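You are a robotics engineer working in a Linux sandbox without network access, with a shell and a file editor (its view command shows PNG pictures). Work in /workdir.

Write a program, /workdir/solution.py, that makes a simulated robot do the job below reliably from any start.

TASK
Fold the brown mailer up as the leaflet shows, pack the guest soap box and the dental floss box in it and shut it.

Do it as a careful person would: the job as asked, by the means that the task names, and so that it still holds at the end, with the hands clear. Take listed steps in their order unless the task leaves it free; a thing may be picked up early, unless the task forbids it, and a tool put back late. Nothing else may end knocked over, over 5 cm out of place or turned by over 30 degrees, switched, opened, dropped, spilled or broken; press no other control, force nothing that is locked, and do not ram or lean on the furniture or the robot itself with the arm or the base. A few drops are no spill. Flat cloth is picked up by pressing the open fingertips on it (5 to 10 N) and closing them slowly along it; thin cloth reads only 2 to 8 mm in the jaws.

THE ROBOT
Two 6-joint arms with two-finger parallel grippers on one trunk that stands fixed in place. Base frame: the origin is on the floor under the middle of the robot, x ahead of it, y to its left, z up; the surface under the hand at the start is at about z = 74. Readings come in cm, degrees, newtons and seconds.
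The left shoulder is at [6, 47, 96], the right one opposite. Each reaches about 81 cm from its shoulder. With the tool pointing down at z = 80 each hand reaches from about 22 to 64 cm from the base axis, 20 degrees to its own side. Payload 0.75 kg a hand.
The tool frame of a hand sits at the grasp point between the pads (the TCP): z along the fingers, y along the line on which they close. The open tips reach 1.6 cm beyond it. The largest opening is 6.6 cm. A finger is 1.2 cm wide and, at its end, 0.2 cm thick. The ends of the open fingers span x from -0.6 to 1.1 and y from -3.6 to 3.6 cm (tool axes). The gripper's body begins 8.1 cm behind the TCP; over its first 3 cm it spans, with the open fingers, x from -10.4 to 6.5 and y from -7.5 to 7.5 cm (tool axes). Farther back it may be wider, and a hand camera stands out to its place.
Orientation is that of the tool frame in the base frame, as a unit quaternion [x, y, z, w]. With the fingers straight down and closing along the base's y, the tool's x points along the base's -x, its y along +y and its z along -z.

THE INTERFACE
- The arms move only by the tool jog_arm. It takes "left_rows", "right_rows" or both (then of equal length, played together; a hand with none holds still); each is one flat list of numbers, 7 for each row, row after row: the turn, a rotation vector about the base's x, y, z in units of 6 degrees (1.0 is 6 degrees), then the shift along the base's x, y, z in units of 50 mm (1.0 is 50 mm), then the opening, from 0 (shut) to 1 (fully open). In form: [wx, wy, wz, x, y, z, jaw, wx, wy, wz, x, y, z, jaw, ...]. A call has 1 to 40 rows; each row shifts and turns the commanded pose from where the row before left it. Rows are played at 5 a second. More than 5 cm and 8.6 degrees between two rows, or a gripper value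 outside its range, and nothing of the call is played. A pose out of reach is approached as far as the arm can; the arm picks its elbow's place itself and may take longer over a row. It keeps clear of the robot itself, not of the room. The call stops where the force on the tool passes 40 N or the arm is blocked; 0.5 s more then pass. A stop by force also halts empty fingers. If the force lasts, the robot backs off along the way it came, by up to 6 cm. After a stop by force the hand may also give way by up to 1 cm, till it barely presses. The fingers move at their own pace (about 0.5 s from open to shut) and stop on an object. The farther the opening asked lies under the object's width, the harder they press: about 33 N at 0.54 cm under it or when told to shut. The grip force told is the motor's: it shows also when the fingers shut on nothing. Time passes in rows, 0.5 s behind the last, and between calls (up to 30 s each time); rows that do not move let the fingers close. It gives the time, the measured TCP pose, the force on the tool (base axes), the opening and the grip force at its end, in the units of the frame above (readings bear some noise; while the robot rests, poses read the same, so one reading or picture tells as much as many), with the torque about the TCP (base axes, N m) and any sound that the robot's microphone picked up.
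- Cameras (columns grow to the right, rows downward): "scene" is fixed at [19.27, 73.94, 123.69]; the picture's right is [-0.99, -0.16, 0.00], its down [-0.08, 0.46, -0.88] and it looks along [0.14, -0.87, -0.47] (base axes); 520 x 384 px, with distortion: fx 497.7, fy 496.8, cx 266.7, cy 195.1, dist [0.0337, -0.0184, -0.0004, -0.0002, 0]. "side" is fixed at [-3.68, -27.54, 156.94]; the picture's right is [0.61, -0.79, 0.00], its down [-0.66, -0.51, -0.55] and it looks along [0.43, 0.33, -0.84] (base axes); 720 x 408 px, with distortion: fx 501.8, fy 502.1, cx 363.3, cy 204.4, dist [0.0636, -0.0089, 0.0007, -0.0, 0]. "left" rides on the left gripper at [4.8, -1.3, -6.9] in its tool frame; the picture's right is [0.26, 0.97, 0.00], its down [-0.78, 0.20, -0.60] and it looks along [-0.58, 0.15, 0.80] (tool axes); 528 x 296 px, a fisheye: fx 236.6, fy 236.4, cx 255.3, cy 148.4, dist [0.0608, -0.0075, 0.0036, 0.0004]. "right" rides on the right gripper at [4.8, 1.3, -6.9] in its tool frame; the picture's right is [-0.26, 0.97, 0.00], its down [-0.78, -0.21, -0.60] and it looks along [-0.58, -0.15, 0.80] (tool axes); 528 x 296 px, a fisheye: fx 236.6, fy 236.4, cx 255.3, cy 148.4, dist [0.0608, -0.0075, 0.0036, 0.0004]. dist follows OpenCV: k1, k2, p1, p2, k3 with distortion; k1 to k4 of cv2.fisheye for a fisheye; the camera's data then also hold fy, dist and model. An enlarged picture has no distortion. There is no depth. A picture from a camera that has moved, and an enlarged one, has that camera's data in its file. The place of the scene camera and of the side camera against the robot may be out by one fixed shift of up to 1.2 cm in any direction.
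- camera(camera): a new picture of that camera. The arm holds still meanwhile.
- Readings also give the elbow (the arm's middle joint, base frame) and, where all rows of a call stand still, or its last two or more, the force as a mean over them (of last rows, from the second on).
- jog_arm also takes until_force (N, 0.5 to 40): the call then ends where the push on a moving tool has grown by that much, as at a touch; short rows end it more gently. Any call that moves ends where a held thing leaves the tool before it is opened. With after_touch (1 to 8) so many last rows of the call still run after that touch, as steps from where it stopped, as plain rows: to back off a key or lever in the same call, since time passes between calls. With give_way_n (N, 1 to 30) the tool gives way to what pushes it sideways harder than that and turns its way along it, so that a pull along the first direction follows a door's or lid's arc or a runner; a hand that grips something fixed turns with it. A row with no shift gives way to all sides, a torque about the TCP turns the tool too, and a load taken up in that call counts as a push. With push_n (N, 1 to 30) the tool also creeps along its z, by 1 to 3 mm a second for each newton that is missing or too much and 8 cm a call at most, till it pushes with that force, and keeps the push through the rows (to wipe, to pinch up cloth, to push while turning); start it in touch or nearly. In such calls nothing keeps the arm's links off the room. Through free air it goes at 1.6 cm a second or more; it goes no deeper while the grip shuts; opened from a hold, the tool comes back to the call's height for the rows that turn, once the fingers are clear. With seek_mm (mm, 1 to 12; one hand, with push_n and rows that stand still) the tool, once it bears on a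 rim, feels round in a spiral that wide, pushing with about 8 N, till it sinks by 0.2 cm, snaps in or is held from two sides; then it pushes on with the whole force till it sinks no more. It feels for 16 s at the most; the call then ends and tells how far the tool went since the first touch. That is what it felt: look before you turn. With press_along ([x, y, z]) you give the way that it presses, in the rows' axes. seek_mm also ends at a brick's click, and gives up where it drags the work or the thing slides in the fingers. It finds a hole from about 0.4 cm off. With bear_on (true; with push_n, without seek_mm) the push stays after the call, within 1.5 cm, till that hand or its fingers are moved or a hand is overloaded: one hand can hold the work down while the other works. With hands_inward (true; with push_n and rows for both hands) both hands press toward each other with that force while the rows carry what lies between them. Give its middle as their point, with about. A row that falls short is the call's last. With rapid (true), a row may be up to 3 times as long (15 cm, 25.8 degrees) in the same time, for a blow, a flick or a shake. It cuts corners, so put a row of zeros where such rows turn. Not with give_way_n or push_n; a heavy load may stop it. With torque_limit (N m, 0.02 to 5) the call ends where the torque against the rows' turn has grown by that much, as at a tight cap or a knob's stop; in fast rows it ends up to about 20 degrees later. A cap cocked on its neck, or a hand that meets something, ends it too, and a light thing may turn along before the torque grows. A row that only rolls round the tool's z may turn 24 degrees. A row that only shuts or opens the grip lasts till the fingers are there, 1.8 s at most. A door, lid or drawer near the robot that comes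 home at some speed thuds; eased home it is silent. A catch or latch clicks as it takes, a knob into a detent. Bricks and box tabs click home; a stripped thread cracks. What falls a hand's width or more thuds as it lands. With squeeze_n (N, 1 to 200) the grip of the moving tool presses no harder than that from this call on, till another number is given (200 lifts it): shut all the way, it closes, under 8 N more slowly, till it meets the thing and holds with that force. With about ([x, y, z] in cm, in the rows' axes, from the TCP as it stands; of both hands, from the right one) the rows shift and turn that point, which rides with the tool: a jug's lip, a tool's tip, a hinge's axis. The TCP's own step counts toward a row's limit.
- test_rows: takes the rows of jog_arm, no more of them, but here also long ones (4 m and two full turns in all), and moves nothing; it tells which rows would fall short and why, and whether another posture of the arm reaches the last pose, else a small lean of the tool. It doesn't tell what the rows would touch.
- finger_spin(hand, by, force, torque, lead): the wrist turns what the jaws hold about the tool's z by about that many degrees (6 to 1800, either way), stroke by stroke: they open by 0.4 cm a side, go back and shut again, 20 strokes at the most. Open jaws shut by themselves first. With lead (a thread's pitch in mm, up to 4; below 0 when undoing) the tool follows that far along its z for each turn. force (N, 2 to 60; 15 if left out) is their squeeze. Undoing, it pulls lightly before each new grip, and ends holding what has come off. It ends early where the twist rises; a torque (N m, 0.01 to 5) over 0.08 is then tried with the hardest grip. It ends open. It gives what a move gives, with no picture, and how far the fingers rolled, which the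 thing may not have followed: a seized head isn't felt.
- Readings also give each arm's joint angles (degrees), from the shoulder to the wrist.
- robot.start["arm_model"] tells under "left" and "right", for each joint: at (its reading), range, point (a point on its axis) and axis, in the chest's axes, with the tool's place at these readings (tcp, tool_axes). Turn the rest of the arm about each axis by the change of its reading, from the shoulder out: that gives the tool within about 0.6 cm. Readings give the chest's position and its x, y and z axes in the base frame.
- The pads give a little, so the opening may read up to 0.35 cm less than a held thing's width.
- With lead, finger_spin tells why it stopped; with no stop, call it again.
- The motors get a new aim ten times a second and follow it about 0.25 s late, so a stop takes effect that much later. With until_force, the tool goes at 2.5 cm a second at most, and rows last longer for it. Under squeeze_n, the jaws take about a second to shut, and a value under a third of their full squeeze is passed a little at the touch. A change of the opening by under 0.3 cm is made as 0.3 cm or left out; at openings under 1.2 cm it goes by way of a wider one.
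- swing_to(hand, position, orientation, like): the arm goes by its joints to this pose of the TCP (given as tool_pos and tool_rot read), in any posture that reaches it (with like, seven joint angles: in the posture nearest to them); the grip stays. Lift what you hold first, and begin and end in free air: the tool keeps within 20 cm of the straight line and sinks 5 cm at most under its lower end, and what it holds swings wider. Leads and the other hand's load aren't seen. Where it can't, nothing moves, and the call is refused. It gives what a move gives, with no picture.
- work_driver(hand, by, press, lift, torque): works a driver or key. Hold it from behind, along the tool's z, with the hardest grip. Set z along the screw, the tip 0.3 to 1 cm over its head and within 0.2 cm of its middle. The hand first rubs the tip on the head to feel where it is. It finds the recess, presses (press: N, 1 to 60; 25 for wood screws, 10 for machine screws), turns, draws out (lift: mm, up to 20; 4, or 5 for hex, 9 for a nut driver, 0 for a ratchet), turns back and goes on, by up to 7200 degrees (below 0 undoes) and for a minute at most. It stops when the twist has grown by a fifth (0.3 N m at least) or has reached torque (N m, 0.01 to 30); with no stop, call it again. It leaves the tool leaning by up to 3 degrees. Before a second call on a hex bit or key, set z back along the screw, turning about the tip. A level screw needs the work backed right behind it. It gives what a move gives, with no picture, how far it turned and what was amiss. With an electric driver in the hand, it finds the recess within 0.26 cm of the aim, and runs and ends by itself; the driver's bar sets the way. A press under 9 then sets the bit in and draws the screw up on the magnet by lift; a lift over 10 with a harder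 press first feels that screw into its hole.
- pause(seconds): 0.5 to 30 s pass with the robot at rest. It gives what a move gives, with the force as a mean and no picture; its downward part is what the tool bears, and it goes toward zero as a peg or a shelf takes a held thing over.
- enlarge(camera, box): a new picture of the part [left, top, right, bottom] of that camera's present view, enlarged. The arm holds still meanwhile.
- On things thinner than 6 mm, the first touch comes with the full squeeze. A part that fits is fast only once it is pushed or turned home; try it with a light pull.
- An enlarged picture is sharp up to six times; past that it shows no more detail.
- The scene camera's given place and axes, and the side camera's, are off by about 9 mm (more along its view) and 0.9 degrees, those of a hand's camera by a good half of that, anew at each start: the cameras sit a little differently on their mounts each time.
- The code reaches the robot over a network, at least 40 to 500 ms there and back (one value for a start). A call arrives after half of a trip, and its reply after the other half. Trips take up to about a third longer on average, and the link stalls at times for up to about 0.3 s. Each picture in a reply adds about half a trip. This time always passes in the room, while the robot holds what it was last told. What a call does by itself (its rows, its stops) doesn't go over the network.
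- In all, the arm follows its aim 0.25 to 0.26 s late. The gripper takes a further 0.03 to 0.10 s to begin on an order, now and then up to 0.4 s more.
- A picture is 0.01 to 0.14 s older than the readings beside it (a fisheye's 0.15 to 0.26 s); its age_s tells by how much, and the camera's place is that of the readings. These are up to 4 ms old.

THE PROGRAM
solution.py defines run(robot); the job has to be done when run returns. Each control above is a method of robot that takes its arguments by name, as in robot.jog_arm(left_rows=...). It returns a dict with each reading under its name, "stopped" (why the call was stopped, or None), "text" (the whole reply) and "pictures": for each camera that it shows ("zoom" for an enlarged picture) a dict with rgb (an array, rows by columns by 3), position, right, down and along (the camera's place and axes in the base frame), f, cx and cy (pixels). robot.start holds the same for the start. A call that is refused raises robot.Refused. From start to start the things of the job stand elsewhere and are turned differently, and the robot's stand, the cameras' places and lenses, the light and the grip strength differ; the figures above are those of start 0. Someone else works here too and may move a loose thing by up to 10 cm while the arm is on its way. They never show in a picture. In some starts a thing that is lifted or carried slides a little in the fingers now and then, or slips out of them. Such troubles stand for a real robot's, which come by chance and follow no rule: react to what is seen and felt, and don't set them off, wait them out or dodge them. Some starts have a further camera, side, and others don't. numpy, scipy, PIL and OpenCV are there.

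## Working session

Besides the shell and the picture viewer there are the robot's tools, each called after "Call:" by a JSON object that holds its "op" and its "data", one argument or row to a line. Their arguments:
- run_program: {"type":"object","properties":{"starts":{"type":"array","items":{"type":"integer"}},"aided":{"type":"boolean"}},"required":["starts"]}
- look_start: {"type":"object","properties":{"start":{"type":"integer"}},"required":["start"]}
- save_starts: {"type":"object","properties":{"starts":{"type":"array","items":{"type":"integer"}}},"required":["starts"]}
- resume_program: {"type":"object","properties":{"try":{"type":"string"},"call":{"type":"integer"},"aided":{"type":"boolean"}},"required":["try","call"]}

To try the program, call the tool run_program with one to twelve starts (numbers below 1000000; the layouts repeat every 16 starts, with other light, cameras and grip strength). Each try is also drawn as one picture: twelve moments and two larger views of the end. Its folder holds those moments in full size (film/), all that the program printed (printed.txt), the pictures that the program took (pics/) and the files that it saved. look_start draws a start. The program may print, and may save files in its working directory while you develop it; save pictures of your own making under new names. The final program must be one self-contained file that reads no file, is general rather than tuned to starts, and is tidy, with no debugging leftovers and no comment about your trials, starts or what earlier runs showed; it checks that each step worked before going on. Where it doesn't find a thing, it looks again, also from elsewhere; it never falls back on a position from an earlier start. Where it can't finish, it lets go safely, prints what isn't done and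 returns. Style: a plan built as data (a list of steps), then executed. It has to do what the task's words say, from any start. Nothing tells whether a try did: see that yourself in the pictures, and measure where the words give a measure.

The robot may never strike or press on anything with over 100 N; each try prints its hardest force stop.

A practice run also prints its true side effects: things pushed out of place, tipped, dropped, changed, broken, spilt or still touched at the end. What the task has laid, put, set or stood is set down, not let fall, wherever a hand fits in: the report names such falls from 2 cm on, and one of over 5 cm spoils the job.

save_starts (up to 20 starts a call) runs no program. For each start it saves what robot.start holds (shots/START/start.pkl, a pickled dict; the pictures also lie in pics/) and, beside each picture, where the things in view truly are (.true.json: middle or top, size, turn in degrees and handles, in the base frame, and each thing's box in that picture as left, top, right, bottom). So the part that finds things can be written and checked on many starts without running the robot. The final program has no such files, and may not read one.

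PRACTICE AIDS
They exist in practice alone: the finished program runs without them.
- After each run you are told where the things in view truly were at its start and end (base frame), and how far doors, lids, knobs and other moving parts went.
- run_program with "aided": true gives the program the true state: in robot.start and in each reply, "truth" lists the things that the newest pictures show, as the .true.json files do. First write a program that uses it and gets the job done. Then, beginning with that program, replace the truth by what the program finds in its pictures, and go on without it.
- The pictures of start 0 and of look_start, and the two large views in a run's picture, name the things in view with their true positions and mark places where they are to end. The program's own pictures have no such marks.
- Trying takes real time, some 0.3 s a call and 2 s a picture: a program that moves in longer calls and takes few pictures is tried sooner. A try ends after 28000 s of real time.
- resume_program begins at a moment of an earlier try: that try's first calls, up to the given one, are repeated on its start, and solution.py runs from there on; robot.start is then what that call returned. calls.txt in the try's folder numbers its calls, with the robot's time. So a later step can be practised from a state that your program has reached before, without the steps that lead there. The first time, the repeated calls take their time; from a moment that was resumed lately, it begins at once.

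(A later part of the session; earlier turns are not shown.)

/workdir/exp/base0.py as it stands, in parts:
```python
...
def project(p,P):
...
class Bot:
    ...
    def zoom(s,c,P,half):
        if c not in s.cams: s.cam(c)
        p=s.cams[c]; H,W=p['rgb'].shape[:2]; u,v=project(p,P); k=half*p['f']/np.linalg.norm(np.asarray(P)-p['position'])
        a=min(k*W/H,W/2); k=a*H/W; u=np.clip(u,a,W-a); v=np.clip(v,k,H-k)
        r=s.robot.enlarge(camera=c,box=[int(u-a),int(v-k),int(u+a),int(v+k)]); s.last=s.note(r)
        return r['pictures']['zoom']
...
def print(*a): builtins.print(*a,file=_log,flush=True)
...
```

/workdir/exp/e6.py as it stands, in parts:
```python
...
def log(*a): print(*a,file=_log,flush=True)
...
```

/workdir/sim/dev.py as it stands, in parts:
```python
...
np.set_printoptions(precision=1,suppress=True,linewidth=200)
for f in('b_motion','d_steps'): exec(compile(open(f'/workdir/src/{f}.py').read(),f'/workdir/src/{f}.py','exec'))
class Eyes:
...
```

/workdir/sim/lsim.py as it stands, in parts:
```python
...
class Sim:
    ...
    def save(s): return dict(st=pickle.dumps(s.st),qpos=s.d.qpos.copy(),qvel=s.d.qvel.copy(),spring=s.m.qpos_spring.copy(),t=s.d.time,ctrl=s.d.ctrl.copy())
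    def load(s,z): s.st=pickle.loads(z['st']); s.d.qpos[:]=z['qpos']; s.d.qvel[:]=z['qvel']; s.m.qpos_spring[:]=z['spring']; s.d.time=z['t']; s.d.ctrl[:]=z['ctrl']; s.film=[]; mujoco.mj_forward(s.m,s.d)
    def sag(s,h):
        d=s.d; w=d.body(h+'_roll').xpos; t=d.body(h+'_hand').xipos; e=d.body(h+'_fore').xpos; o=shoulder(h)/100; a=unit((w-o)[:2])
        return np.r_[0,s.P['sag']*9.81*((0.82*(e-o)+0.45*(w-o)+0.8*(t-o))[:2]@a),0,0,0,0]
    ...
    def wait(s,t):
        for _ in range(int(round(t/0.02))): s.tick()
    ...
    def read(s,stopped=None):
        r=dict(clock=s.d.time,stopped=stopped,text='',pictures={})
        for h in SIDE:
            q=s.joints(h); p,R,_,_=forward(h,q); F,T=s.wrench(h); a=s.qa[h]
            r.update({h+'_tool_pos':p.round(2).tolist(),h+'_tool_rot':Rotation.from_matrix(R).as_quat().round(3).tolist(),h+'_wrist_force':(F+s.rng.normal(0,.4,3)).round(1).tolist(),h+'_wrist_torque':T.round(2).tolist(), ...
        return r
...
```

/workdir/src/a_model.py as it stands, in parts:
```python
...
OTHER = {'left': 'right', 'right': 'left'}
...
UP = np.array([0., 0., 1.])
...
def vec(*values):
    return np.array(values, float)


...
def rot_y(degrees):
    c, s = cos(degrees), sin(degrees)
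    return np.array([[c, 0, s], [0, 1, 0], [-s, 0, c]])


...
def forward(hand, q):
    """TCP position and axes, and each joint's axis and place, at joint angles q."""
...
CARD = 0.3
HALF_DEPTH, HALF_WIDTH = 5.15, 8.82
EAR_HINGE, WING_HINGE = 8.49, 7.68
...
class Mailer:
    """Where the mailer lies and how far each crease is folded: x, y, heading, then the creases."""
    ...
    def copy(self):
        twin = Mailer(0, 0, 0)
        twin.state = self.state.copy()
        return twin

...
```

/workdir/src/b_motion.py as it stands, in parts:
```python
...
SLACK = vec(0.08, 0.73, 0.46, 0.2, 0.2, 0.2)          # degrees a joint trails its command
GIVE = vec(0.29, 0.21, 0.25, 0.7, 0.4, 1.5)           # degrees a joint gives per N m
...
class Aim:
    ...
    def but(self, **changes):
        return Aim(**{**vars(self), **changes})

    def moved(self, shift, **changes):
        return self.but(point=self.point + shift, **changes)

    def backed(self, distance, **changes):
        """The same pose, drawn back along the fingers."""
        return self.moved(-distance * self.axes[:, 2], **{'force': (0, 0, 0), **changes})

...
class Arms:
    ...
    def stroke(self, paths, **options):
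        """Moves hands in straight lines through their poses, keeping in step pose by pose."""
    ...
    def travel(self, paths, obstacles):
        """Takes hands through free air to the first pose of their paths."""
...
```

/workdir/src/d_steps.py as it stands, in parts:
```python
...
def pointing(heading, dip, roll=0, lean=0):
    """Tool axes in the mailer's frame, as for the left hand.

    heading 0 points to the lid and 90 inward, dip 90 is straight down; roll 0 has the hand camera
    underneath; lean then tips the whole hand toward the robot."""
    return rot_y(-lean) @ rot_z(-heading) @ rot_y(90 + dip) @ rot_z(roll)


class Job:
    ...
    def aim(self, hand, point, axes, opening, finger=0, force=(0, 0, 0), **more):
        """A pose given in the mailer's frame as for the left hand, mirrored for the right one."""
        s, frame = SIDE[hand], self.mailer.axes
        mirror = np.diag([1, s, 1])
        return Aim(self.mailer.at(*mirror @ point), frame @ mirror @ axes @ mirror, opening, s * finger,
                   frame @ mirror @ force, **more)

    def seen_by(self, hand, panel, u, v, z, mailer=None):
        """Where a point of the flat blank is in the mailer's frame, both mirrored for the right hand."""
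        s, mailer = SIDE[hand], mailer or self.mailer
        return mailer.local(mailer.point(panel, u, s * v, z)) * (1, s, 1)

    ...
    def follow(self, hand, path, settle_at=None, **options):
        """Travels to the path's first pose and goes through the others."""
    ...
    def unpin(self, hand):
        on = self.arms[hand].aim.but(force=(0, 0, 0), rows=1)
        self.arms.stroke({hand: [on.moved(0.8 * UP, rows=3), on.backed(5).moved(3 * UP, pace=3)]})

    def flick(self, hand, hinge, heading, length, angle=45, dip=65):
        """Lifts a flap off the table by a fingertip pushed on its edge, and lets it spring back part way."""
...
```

View /workdir/view/a.png

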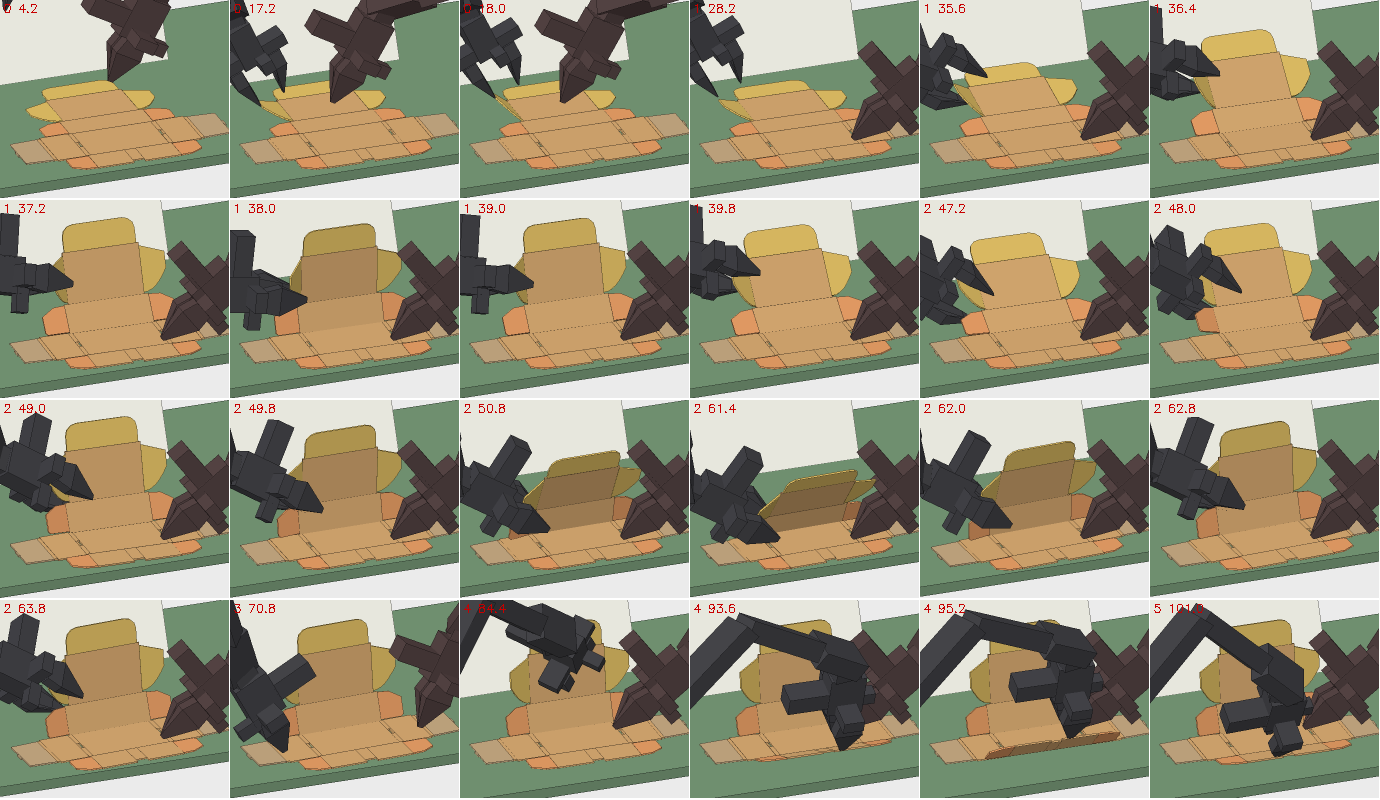

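```bash
cd /workdir && cat > tools/ed.py <<'EOF'
# helpers for editing: sub(file, old, new); setdef(file, source) replaces or adds methods/functions by name
import re
def sub(f,a,b,n=1):
    s=open(f).read(); assert s.count(a)>=1,('missing',a); assert n==0 or s.count(a)==n,(s.count(a),a); open(f,'w').write(s.replace(a,b))
def _span(s,name,ind):
    m=list(re.finditer(r'^%s(def|class) %s\b'%(ind,name),s,re.M))
    if not m: return None
    assert len(m)==1,name; m=m[0]
    e=re.search(r'\n+(?= {0,%d}[^\s])'%len(ind),s[m.end():]); return m.start(),(m.end()+e.start() if e else len(s.rstrip()))
def setdef(f,src,after=None):
    src=src.strip('\n'); ind=re.match(' *',src).group(); s=open(f).read()
    for part in re.split(r'\n+(?=%s(?:def|class) )'%ind,src):
        name=re.match(r'\s*(?:def|class) (\w+)',part).group(1); sp=_span(s,name,ind)
        if sp: s=s[:sp[0]]+part+s[sp[1]:]
        else: e=_span(s,after,ind)[1]; s=s[:e]+('\n\n' if ind else '\n\n\n')+part+s[e:]
        after=name
    open(f,'w').write(s)
def rmdef(f,name,ind='    '):
    s=open(f).read(); a,b=_span(s,name,ind); open(f,'w').write(s[:a].rstrip('\n')+s[b:])
def plan(src,f='src/d_steps.py'):
    s=open(f).read(); open(f,'w').write(s[:s.index('\nPLAN = ')]+'\nPLAN = '+src.strip()+'\n')
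M,B,V,D=('src/%s.py'%n for n in('a_model','b_motion','c_vision','d_steps'))
EOF
cat > tools/e <<'EOF'
#!/bin/bash
cd /workdir; (echo "exec(open('tools/ed.py').read())"; cat) | python3 -
EOF
chmod +x tools/e; tools/e <<'EOF'
sub(B,"""        goal = q - self.offsets + self.trim
        self.sense = np.clip(self.sense + (goal - self.goal) / 0.08, -1, 1)
        self.wanted, self.goal = q, goal
""","")
sub(B,"""        position, tool = forward(self.hand, goal + SLACK * self.sense + GIVE * torque - self.sag(q))[:2]
""","""        goal = q - self.offsets + self.trim + GIVE * torque
        self.sense = np.clip(self.sense + (goal - self.goal) / 0.08, -1, 1)
        self.wanted, self.goal = q, goal
        position, tool = forward(self.hand, goal + SLACK * self.sense - self.sag(q))[:2]
""")
sub(B,"within=0.12","within=0.17")
sub(B,"for _ in range(3):\n            off","for _ in range(2):\n            off")
setdef(D,'''
    def raise_back(self, hand):
        start = self.mailer['back']

        def at(angle, v=6.8, behind=0.15, **more):
            point = vec(HALF_DEPTH, v, CARD / 2) + rot_y(-angle) @ (4.6, 0, -behind)
            point[2] = max(point[2], 0.6)
            return self.aim(hand, point, pointing(95, 32, np.interp(angle, (15, 140), (-90, 15))), 6.6, 1, **more)

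        path = [at(start, 16, 1.2), at(start, 13, 1.2), at(start, behind=1.2)]
        path += [at(angle, pace=0.7) for angle in np.linspace(start + 10, 125, 8)]
        path += [at(146, force=(-3, 0, -8), rows=5)]
        self.follow(hand, path, 1)
        self.arms.wait(9)
        self.arms.stroke({hand: [at(angle) for angle in (125, 100, 80, 60)] + [at(60, 17, pace=3)]})
        self.unpin(OTHER[hand])

    def raise_front(self, hand):
        start = self.mailer['front']

        def at(angle, radius=4.4, behind=0.15, **more):
            point = vec(-HALF_DEPTH, 3.5, CARD / 2) + rot_y(angle) @ (-radius, 0, -behind)
            point[2] = max(point[2], 0.45)
            axes = pointing(10, np.interp(angle, (20, 80), (70, 58)), -90)
            return self.aim(hand, point, axes, np.interp(angle, (60, 110), (6.6, 0)), 1, **more)

        path = [at(0, 7).moved(3 * UP), at(0, 6.7), at(0, 5)]
        path += [at(angle, pace=0.7) for angle in np.linspace(start + 5, 125, 8)]
        path += [at(144, force=(3, 0, -8), rows=5)]
        self.follow(hand, path, 1)
        self.arms.wait(9)
        self.arms.stroke({hand: [at(angle) for angle in (125, 100, 80)] + [at(65, 8, pace=3)]})
        self.unpin(OTHER[hand])

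    def hold_front(self, hand):
        """Takes the front wall between the fingers and stands it upright."""
        lean = 90 - self.mailer['front']
        on = self.aim(hand, self.seen_by(hand, 'front', -9, 3.8, CARD / 2), pointing(90, 58, 0, lean), 4)
        upright = self.aim(hand, (-HALF_DEPTH, 3.8, 4), pointing(90, 58, 0, 1), 0, force=-5 * UP, rows=3)
        self.follow(hand, [on.backed(6), on.backed(3), on, on.but(opening=0, rows=4), on.but(opening=0, rows=2), upright], 2)

    def let_go(self, hand):
        on = self.arms[hand].aim.but(force=(0, 0, 0), rows=1)
        self.arms.stroke({hand: [on.but(rows=2), on.but(opening=3.5, rows=3), on.backed(7, opening=3.5, pace=2.5)]})

    def fold_ears(self, hand):
        axes = pointing(90, 33)

        def at(wall, angle, radius=3.3, behind=0.15, opening=2.6, **more):
            s = 1 if wall == 'back' else -1
            shape = self.mailer.copy()
            shape[f'{hand} {wall} ear'] = angle
            point = self.seen_by(hand, f'{hand} {wall} ear', s * 7.5, EAR_HINGE + radius, CARD / 2 - behind, shape)
            return self.aim(hand, point, axes, opening, s, **more)

        for wall in ('front', 'back'):
            start = self.mailer[f'{hand} {wall} ear']
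            path = [at(wall, start, behind=1.4).backed(4), at(wall, start, behind=1.4)]
            path += [at(wall, angle, pace=0.8) for angle in np.linspace(start + 10, 135, 8)]
            path += [at(wall, 90, behind=0.5), at(wall, 90).backed(6).moved(-2.5 * UP)]
            self.follow(hand, path)
        middle = (at('front', 142).point + at('back', 142).point) / 2
        both = self.aim(hand, (0, 0, 0), axes, 5.6).but(point=middle)
        self.arms.stroke({hand: [both.moved(both.axes[:, 2] * (-7, -7, 0)), both.but(pace=1)]})
        self.arms.wait(7)
        self.arms.stroke({hand: [both.moved(both.axes[:, 2] * (-7, -7, 0))]})

    def flick_side(self, hand):
        self.flick(hand, (-2.6, 15), 90, 5.85)

    def roll_side(self, hand):
        shape = self.mailer.copy()

        def at(outer, roll, dip, opening, finger, radius=3.6, behind=0.15, **more):
            shape[hand + ' outer'], shape[hand + ' top'], shape[hand + ' inner'] = outer, roll * 0.52, roll * 0.48
            point = self.seen_by(hand, hand + ' inner', -0.5, 15.31 + radius, CARD / 2 - behind, shape)
            point[2] = max(point[2], 0.5)
            return self.aim(hand, point, pointing(90, dip, 90, 22), opening, finger, **{'pace': 1, **more})

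        path = [at(0, 0, 45, 6.6, -1, 7.5).moved(3 * UP), at(0, 0, 45, 6.6, -1, 7), at(0, 0, 45, 6.6, -1, 3.8),
                at(15, 28, 45, 6.6, -1), at(35, 35, 45, 6.6, -1), at(55, 45, 45, 3, -1), at(75, 58, 55, 0, -1),
                at(90, 72, 70, 0, -1), at(90, 90, 80, 0, -1), at(90, 90, 86, 6.6, 1, rows=4),
                at(90, 110, 88, 6.6, 1), at(90, 130, 90, 6, 1), at(90, 150, 90, 4.5, 1)]
        pinch = self.aim(hand, (-0.5, 8.5, 2), pointing(90, 90, 90, 22), 3.5)
        path += [pinch, pinch.but(opening=0.3, rows=6), pinch.but(opening=0.3, rows=4), pinch.but(rows=3), pinch.backed(7)]
        self.follow(hand, path, 1)
''')
plan('''[('flick_wing', 'left'), ('lift_lid', 'left'), ('raise_back', 'left'), ('drag', 40.5, 0, 0),
        ('flick_front', 'left'), ('raise_front', 'left'),
        ('hold_front', 'left'), ('fold_ears', 'right'), ('let_go', 'left'), ('hold_front', 'right'), ('fold_ears', 'left'),
        ('flick_side', 'left'), ('roll_side', 'left'), ('let_go', 'right'), ('hold_front', 'left'),
        ('flick_side', 'right'), ('roll_side', 'right'), ('let_go', 'left')]''')
EOF
export OMP_NUM_THREADS=1; python3 sim/dev.py 0 5 | grep -v '^     [a-zA-Z ]*/'; python3 sim/dev.py 6 12 film=24 view=150,40 half=19 at=0,3,6
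```

```text
0 ('flick_wing', 'left') t=20 M 32.9 0.1 -1 | lw=20
     max  lw=37
1 ('lift_lid', 'left') t=37 M 33.0 0.1 -1 | back=26 lid=15 lw=25
     max  back=68 lid=34 lw=47
2 ('raise_back', 'left') t=63 M 32.3 0.4 4 | back=81 lid=19 lbe=12 lw=23 rw=4
     max  back=135 lbe=25
3 ('drag', 40.5, 0, 0) t=70 M 40.2 -0.1 0 | back=80 lid=19 lbe=12 lw=23 rw=4
     max  
4 ('flick_front', 'left') t=91 M 40.3 -0.1 -0 | front=21 back=80 lid=19 lbe=12 lw=24 rw=3
     max  front=42
5 ('raise_front', 'left') t=113 M 41.8 -0.2 -9 | front=79 back=80 lid=19 lbe=12 lw=24 rw=3
     max  front=132
6 ('hold_front', 'left') t=124 M 41.8 -0.0 -11 | front=88 back=79 lid=19 lbe=13 lw=24 rw=3
     max  
     front/Lf 66N@122
7 ('fold_ears', 'right') t=150 M 41.7 1.7 -12 | front=82 back=75 lid=17 lbe=12 lw=23 rbe=63 rfe=67 rw=3 ro=-3
     max  front=89 rbe=113 rfe=128
     front/Lf 95N@124; R front ear/Rf 10N@127; R back ear/Rf 6N@135; R inner/R_hand 0N@137; R outer/Rf 0N@140
8 ('let_go', 'left') t=152 M 41.9 1.7 -10 | front=79 back=81 lid=19 lbe=12 lw=24 rbe=63 rfe=67 rw=3
     max  
     front/Lf 40N@150; R outer/Rf 1N@151
9 ('hold_front', 'right') t=161 M 41.9 1.3 -10 | front=90 back=80 lid=19 lbe=12 lw=24 rbe=63 rfe=67 rw=3
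     max  
     front/Rf 70N@160
10 ('fold_ears', 'left') t=188 M 41.2 -1.1 -10 | front=78 back=76 lid=17 lbe=61 lfe=66 lw=23 lo=-7 lt=3 rbe=63 rfe=67 rw=3 ro=3
     max  front=90 lbe=113 lfe=127
     front/Rf 125N@161; L front ear/Lf 11N@165; L back ear/Lf 9N@173; L inner/L_hand 11N@173; L outer/Lf 8N@174; bottom/Lf 15N@180
11 ('flick_side', 'left') t=200 M 41.2 -0.9 -9 | front=78 back=76 lid=17 lbe=61 lfe=66 lw=23 lt=7 li=7 rbe=63 rfe=67 rw=3 ro=3
     max  lt=15
     front/Rf 102N@188; bottom/Rf 45N@190; L inner/Lf 6N@192; Lf/world 15N@195
FAILED Bumped('stopped in row 28 (left hand): the force on the tool passed its limit')
12 ('roll_side', 'left') t=214 M 42.2 -3.2 -11 | front=84 back=78 lid=18 lbe=62 lfe=65 lw=24 lo=18 lt=27 li=25 rbe=63 rfe=67 rw=3
     max  lfe=78 lo=39 lt=53 li=49
     front/Rf 120N@200; L inner/Lf 2N@210; L/LIMIT3 20N@213; L_hand/R_hand 34N@214; STOP/stopped in row 28 (L hand): t 40N@214
```

View /workdir/view/a.png

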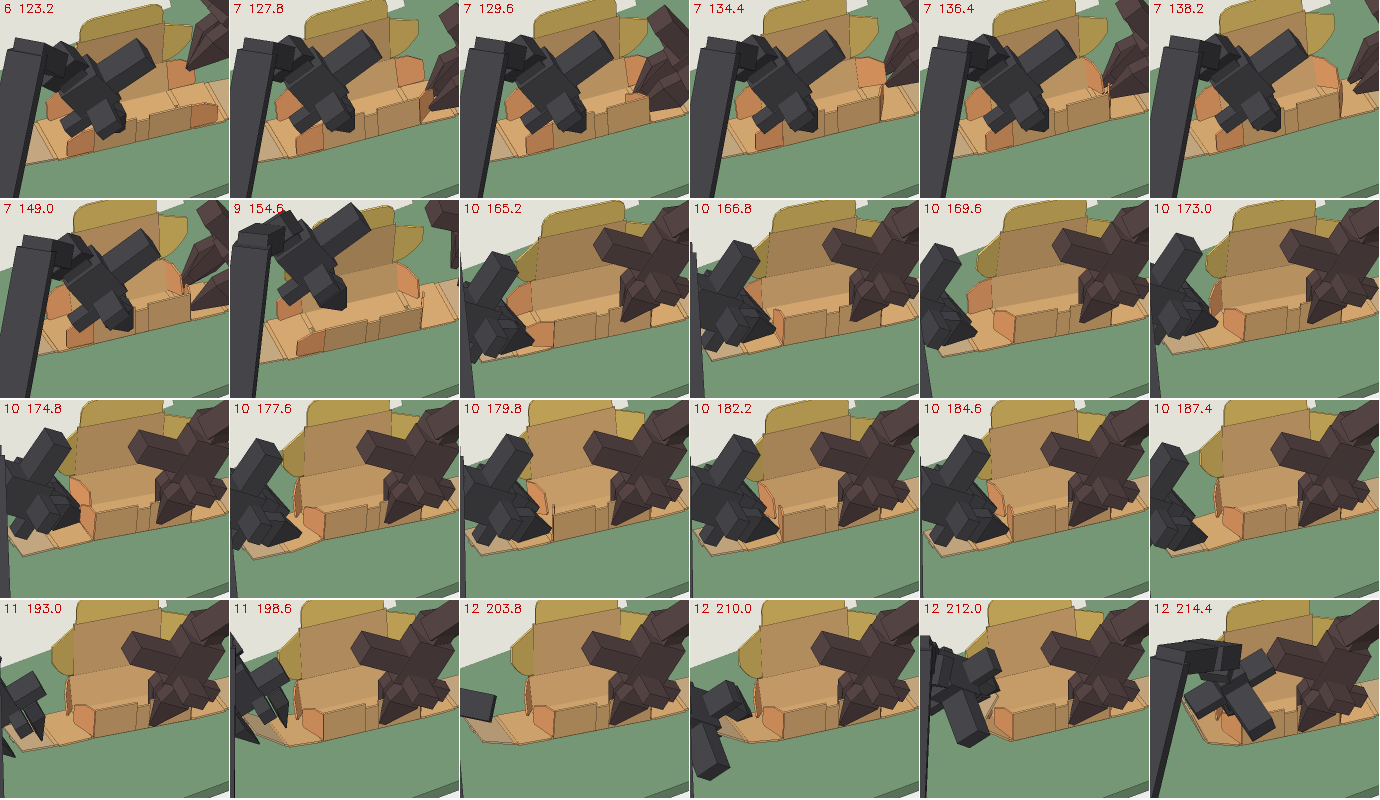

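```bash
cd /workdir && tools/e <<'EOF'
rmdef(D,'hold_front'); rmdef(D,'let_go')
sub(D,"vec(-HALF_DEPTH, 3.5, CARD / 2)","vec(-HALF_DEPTH, -2.6, CARD / 2)")
sub(D,"at(144, force=(3, 0, -8)","at(148, force=(3, 0, -8)")
sub(D,"at(146, force=(-3, 0, -8)","at(151, force=(-3, 0, -8)")
setdef(D,'''
    def pin(self, hand, u, v, dip=60, force=14, roll=0, lean=0):
        """Presses the card down at one place."""
        axes = pointing(90, dip, roll, lean)
        on = self.aim(hand, (u, v, CARD + 0.5 * abs(axes[2, 0])), axes, 0)
        self.follow(hand, [on.backed(4).moved(3 * UP), on.moved(0.8 * UP), on.but(force=-force * UP, rows=4)], 1)

    def pin_middle(self, hand):
        self.pin(hand, -0.5, 2, dip=70, roll=60, lean=15)

    def fold_ear(self, hand, wall):
        s = 1 if wall == 'back' else -1
        ear, shape = f'{hand} {wall} ear', self.mailer.copy()

        def at(angle, opening=0.0, behind=0.15, **more):
            shape[ear] = angle
            point = self.seen_by(hand, ear, s * 7.5, EAR_HINGE + 3.3, CARD / 2 - behind, shape)
            return self.aim(hand, point, pointing(90, 33), opening, -s, **{'pace': 0.8, **more})

        start = min(self.mailer[ear], 60)
        path = [at(start, behind=2).backed(4), at(start, behind=2, pace=1.5)]
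        path += [at(angle) for angle in np.linspace(start + 10, 80, 4)]
        path += [at(80, 5.2, rows=3), at(100, 5.2), at(120, 4.6), at(135, 3.8), at(141, 2.2, rows=4)]
        self.follow(hand, path)
        self.arms.wait(6)
        self.arms.stroke({hand: [at(135, 4.2, rows=2), at(110, 5.2), at(80, 5.2), at(70, 5.2).backed(4, pace=2)]})

    def roll_side(self, hand):
        shape = self.mailer.copy()

        def at(outer, roll, swing, opening=0.0, radius=3.6, **more):
            shape[hand + ' outer'], shape[hand + ' top'], shape[hand + ' inner'] = outer, roll * 0.52, roll * 0.48
            point = self.seen_by(hand, hand + ' inner', -0.5, 15.31 + radius, 0, shape)
            point[2] = max(point[2], 0.8)
            axes = pointing(90, 40 + 50 * min(1, 1.3 * swing), 90 * swing, 22 * np.clip(2 * swing - 0.6, 0, 1))
            return self.aim(hand, point, axes, opening, 1, **{'pace': 1, **more})

        path = [at(0, 0, 0, radius=7.5).moved(3 * UP), at(0, 0, 0, radius=7), at(0, 0, 0, radius=4.4),
                at(10, 28, 0), at(35, 35, 0), at(55, 45, 0.1), at(72, 55, 0.3), at(85, 68, 0.55)]
        finish = [at(90, 80, 0.8), at(90, 90, 1), at(90, 90, 1, 6.6, rows=3),
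                  at(90, 110, 1, 6.6), at(90, 130, 1, 6), at(90, 150, 1, 4.5)]
        pinch = self.aim(hand, (-0.5, 8.5, 2), pointing(90, 90, 90, 22), 3.5)
        finish += [pinch, pinch.but(opening=0.3, rows=6), pinch.but(opening=0.3, rows=4)]
        self.travel({hand: path + finish})
        self.arms.stroke({hand: path[1:]})
        self.unpin(OTHER[hand])
        self.stand_by(OTHER[hand])
        self.arms.stroke({hand: finish})
        self.arms.stroke({hand: [pinch.but(rows=3), pinch.backed(7)]})

    def stand_by(self, hand):
        self.travel({hand: [self.aim(hand, (-4, 19, 12), pointing(100, 45, 0), 6.6)]})
''',after='pin')
rmdef(D,'fold_ears')
plan('''[('flick_wing', 'left'), ('lift_lid', 'left'), ('raise_back', 'left'), ('drag', 40.5, 0, 0),
        ('flick_front', 'left'), ('raise_front', 'left'),
        ('pin_middle', 'left'), ('fold_ear', 'right', 'front'), ('fold_ear', 'right', 'back'), ('unpin', 'left'), ('stand_by', 'left'),
        ('pin_middle', 'right'), ('fold_ear', 'left', 'front'), ('fold_ear', 'left', 'back'),
        ('flick_side', 'left'), ('roll_side', 'left'), ('pin_middle', 'left'),
        ('flick_side', 'right'), ('roll_side', 'right')]''')
EOF
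export OMP_NUM_THREADS=1; python3 sim/dev.py 0 5 | tail -3;  python3 sim/dev.py 6 13 | grep -v 'max  $'; python3 sim/dev.py 14 15 film=12 view=170,35 half=17 at=0,7,6
```

```text
5 ('raise_front', 'left') t=113 M 41.4 -0.1 -7 | front=83 back=80 lid=19 lbe=12 lw=24 rw=3
     max  front=139
     bottom/Rf 12N@90; front/Lf 59N@94
6 ('pin_middle', 'left') t=125 M 41.4 -0.2 -7 | front=77 back=80 lid=19 lbe=12 lw=24 rw=3
     front/Lf 0N@122; bottom/Lf 19N@124
7 ('fold_ear', 'right', 'front') t=141 M 41.5 0.1 -4 | front=81 back=80 lid=20 lbe=12 lw=24 rfe=83 rw=3
     max  rfe=140
     bottom/Lf 16N@125; front/Lf 13N@125; R front ear/Rf 18N@127; front/Rf 23N@131
8 ('fold_ear', 'right', 'back') t=158 M 41.5 0.2 -4 | front=82 back=79 lid=19 lbe=12 lw=24 rbe=83 rfe=83 rw=12
     max  rbe=140 rw=22
     bottom/Lf 16N@141; R back ear/Rf 12N@144; R wing/R_hand 6N@147; back/Rf 12N@147
9 ('unpin', 'left') t=159 M 41.4 0.3 -4 | front=82 back=79 lid=19 lbe=12 lw=24 rbe=83 rfe=83 rw=12
     bottom/Lf 15N@158
10 ('stand_by', 'left') t=162 M 41.4 0.3 -4 | front=82 back=79 lid=19 lbe=12 lw=24 rbe=83 rfe=83 rw=12
     
11 ('pin_middle', 'right') t=170 M 41.4 0.3 -4 | front=77 back=80 lid=19 lbe=12 lw=24 rbe=83 rfe=83 rw=11
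     front/Rf 0N@167; bottom/Rf 18N@169
12 ('fold_ear', 'left', 'front') t=186 M 41.5 -0.0 -7 | front=81 back=80 lid=19 lbe=12 lfe=83 lw=24 rbe=82 rfe=82 rw=11
     max  lfe=140
     front/Rf 11N@170; bottom/Rf 18N@170; L front ear/Lf 19N@173; front/Lf 22N@177
13 ('fold_ear', 'left', 'back') t=203 M 41.6 -0.1 -8 | front=81 back=79 lid=19 lbe=83 lfe=83 lw=25 rbe=82 rfe=82 rw=11
     max  back=88 lbe=140
     bottom/Rf 18N@187; L back ear/Lf 19N@190; front/Rf 0N@193; L wing/L_hand 2N@193; back/Lf 14N@193
14 ('flick_side', 'left') t=215 M 41.6 -0.1 -8 | front=81 back=79 lid=19 lbe=83 lfe=83 lw=24 lt=7 li=18 rbe=82 rfe=82 rw=11
     max  li=35
     front/Rf 0N@203; bottom/Rf 19N@203; Lf/world 10N@210; L inner/Lf 7N@210
15 ('roll_side', 'left') t=238 M 42.7 4.9 -13 | front=82 back=70 lid=14 lbe=82 lfe=83 lw=54 lo=53 lt=36 li=52 rbe=82 rfe=82 rw=11
     max  back=91 lbe=140 lfe=92 lw=120 lo=91 lt=57 li=89
     front/Rf 0N@215; bottom/Rf 16N@215; L_hand/soap 14N@219; L inner/Lf 29N@220; front/Lf 1N@234
```

View /workdir/view/a.png

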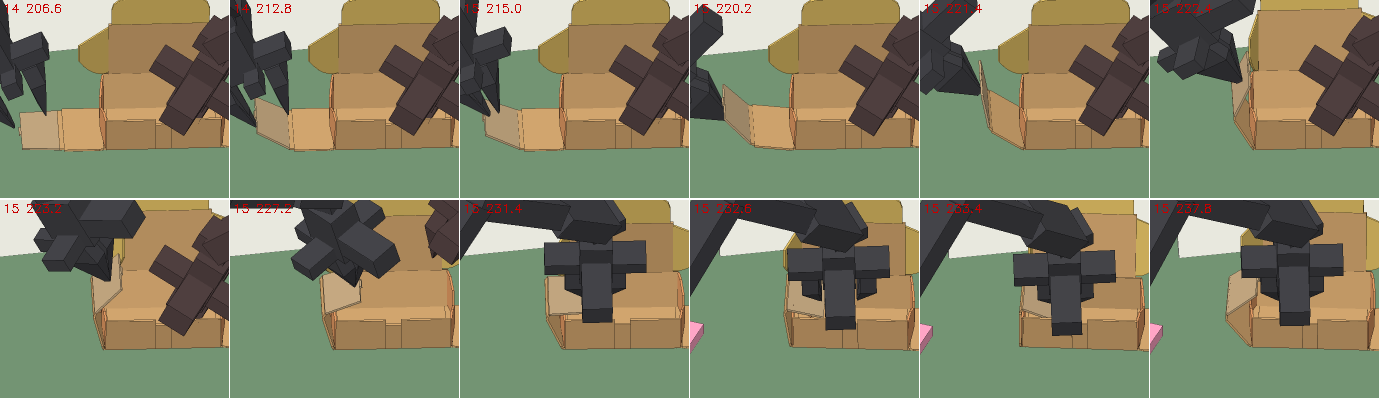

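```bash
cd /workdir && python3 - <<'EOF'
from PIL import Image
import glob
a=Image.open('runs/012_start1/pics/087_zoom.png').convert('RGB')
fs=sorted(glob.glob('runs/011_start1/pics/*zoom.png')); b=Image.open(fs[2]).convert('RGB')
c=Image.open('runs/013_start12/pics/022_left.png').convert('RGB').crop((130,40,400,190)).resize((720,400),Image.BICUBIC)
d=Image.open('runs/013_start23/pics/022_left.png').convert('RGB').crop((130,40,400,190)).resize((720,400),Image.BICUBIC)
W=Image.new('RGB',(1440,808)); W.paste(a,(0,0)); W.paste(b,(720,0)); W.paste(c,(0,408)); W.paste(d,(720,408)); W.resize((1200,673)).save('view/a.png')
EOF
python3 - <<'EOF'
import pickle,json,sys,numpy as np,cv2
sys.path.insert(0,'tools'); from cam import *
exec(open('src/a_model.py').read())
for i in range(16):
    st=pickle.load(open(f'shots/{i}/start.pkl','rb')); out=[]
    T=[t for c in st['pictures'] for t in json.load(open(f'shots/{i}/pics/000_{c}.true.json'))['things'] if t['name']=='brown mailer'][0]
    m=Mailer(*T['centre'][:2],T['yaw']+90)
    for c in('left','right','scene'):
        p=st['pictures'][c]; H,W=p['rgb'].shape[:2]
        def col(P):
            uv=project(p,np.array([m.at(u,v,.3) for u,v in P])).astype(int); uv=uv[(uv>=0).all(1)&(uv<(W,H)).all(1)]; x=p['rgb'][uv[:,1],uv[:,0]].astype(float); x=x[np.ptp(x,axis=1)>12]
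            if len(x)<3: return ' '*15
            x=np.median(x,0); return '%3d %5.2f %5.2f'%(x[1],np.log(x[0]/x[1]),np.log(x[1]/x[2]))
        out.append(col([(u,v) for u in range(-8,24,2) for v in range(-6,7,2)])+' /'+col([(u,s*v) for u in range(8,24,2) for v in range(16,22,2) for s in(1,-1)]))
    print(i,' | '.join(out))
print({k:v for k,v in st['pictures']['left'].items() if k!='rgb'})
EOF
```

```text
0 136  0.21  0.38 /132 -0.16  0.25 | 116  0.21  0.41 /113 -0.18  0.30 | 106  0.27  0.43 /104 -0.11  0.30
1 144  0.19  0.28 /145 -0.20  0.18 | 149  0.17  0.29 /164 -0.20  0.16 | 117  0.19  0.26 /124 -0.19  0.16
2 176  0.17  0.30 /181 -0.19  0.18 | 144  0.21  0.33 /145 -0.19  0.22 | 119  0.21  0.36 /123 -0.14  0.24
3 178  0.17  0.29 /182 -0.20  0.17 | 130  0.17  0.30 /127 -0.23  0.18 | 128  0.14  0.30 /130 -0.26  0.16
4 128  0.13  0.28 /124 -0.28  0.16 | 130  0.16  0.30 /140 -0.22  0.17 | 126  0.13  0.28 /139 -0.19  0.11
5 138  0.18  0.36 /142 -0.15  0.23 | 162  0.17  0.34 /160 -0.22  0.22 | 117  0.19  0.34 /121 -0.18  0.21
6 124  0.21  0.35 /125 -0.21  0.25 | 136  0.17  0.35 /147 -0.22  0.24 | 108  0.27  0.41 /126 -0.08  0.26
7 138  0.19  0.33 /139 -0.18  0.22 | 112  0.19  0.35 /112 -0.21  0.22 | 127  0.19  0.36 /133 -0.16  0.21
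8 120  0.22  0.39 /123 -0.18  0.27 | 129  0.20  0.36 /128 -0.19  0.24 | 120  0.24  0.36 /126 -0.15  0.24
9 148  0.20  0.35 /141 -0.18  0.23 | 131  0.18  0.33 /130 -0.20  0.21 | 113  0.20  0.32 /110 -0.19  0.21
10 141  0.17  0.35 /145 -0.20  0.21 | 127  0.14  0.37 /131 -0.25  0.25 | 124  0.16  0.34 /129 -0.24  0.23
11 138  0.17  0.30 /128 -0.22  0.17 | 104  0.20  0.29 /117 -0.20  0.17 | 109  0.18  0.28 /123 -0.19  0.16
12 143  0.15  0.31 /135 -0.25  0.20 | 122  0.17  0.33 /115 -0.23  0.20 | 131  0.17  0.33 /122  0.09  0.27
13 145  0.16  0.35 /148 -0.20  0.21 | 167  0.19  0.36 /169 -0.15  0.25 | 143  0.16  0.34 /139 -0.21  0.22
14 123  0.26  0.43 /130 -0.11  0.32 | 138  0.21  0.38 /132 -0.19  0.27 | 117  0.23  0.39 /116 -0.16  0.27
15 158  0.19  0.41 /148 -0.18  0.28 | 160  0.19  0.38 /131 -0.19  0.29 | 126  0.18  0.39 /123 -0.15  0.28
{'position': array([ 23.52,   4.23, 113.73]), 'right': array([-0.2504,  0.968 ,  0.0153]), 'down': array([0.7827, 0.1931, 0.5917]), 'along': array([ 0.5698,  0.1601, -0.806 ]), 'f': 236.6, 'cx': 255.3, 'cy': 148.4, 'fy': 236.4, 'dist': array([ 0.0608, -0.0075,  0.0036,  0.0004]), 'model': 'fisheye', 'age_s': 0.194}
```

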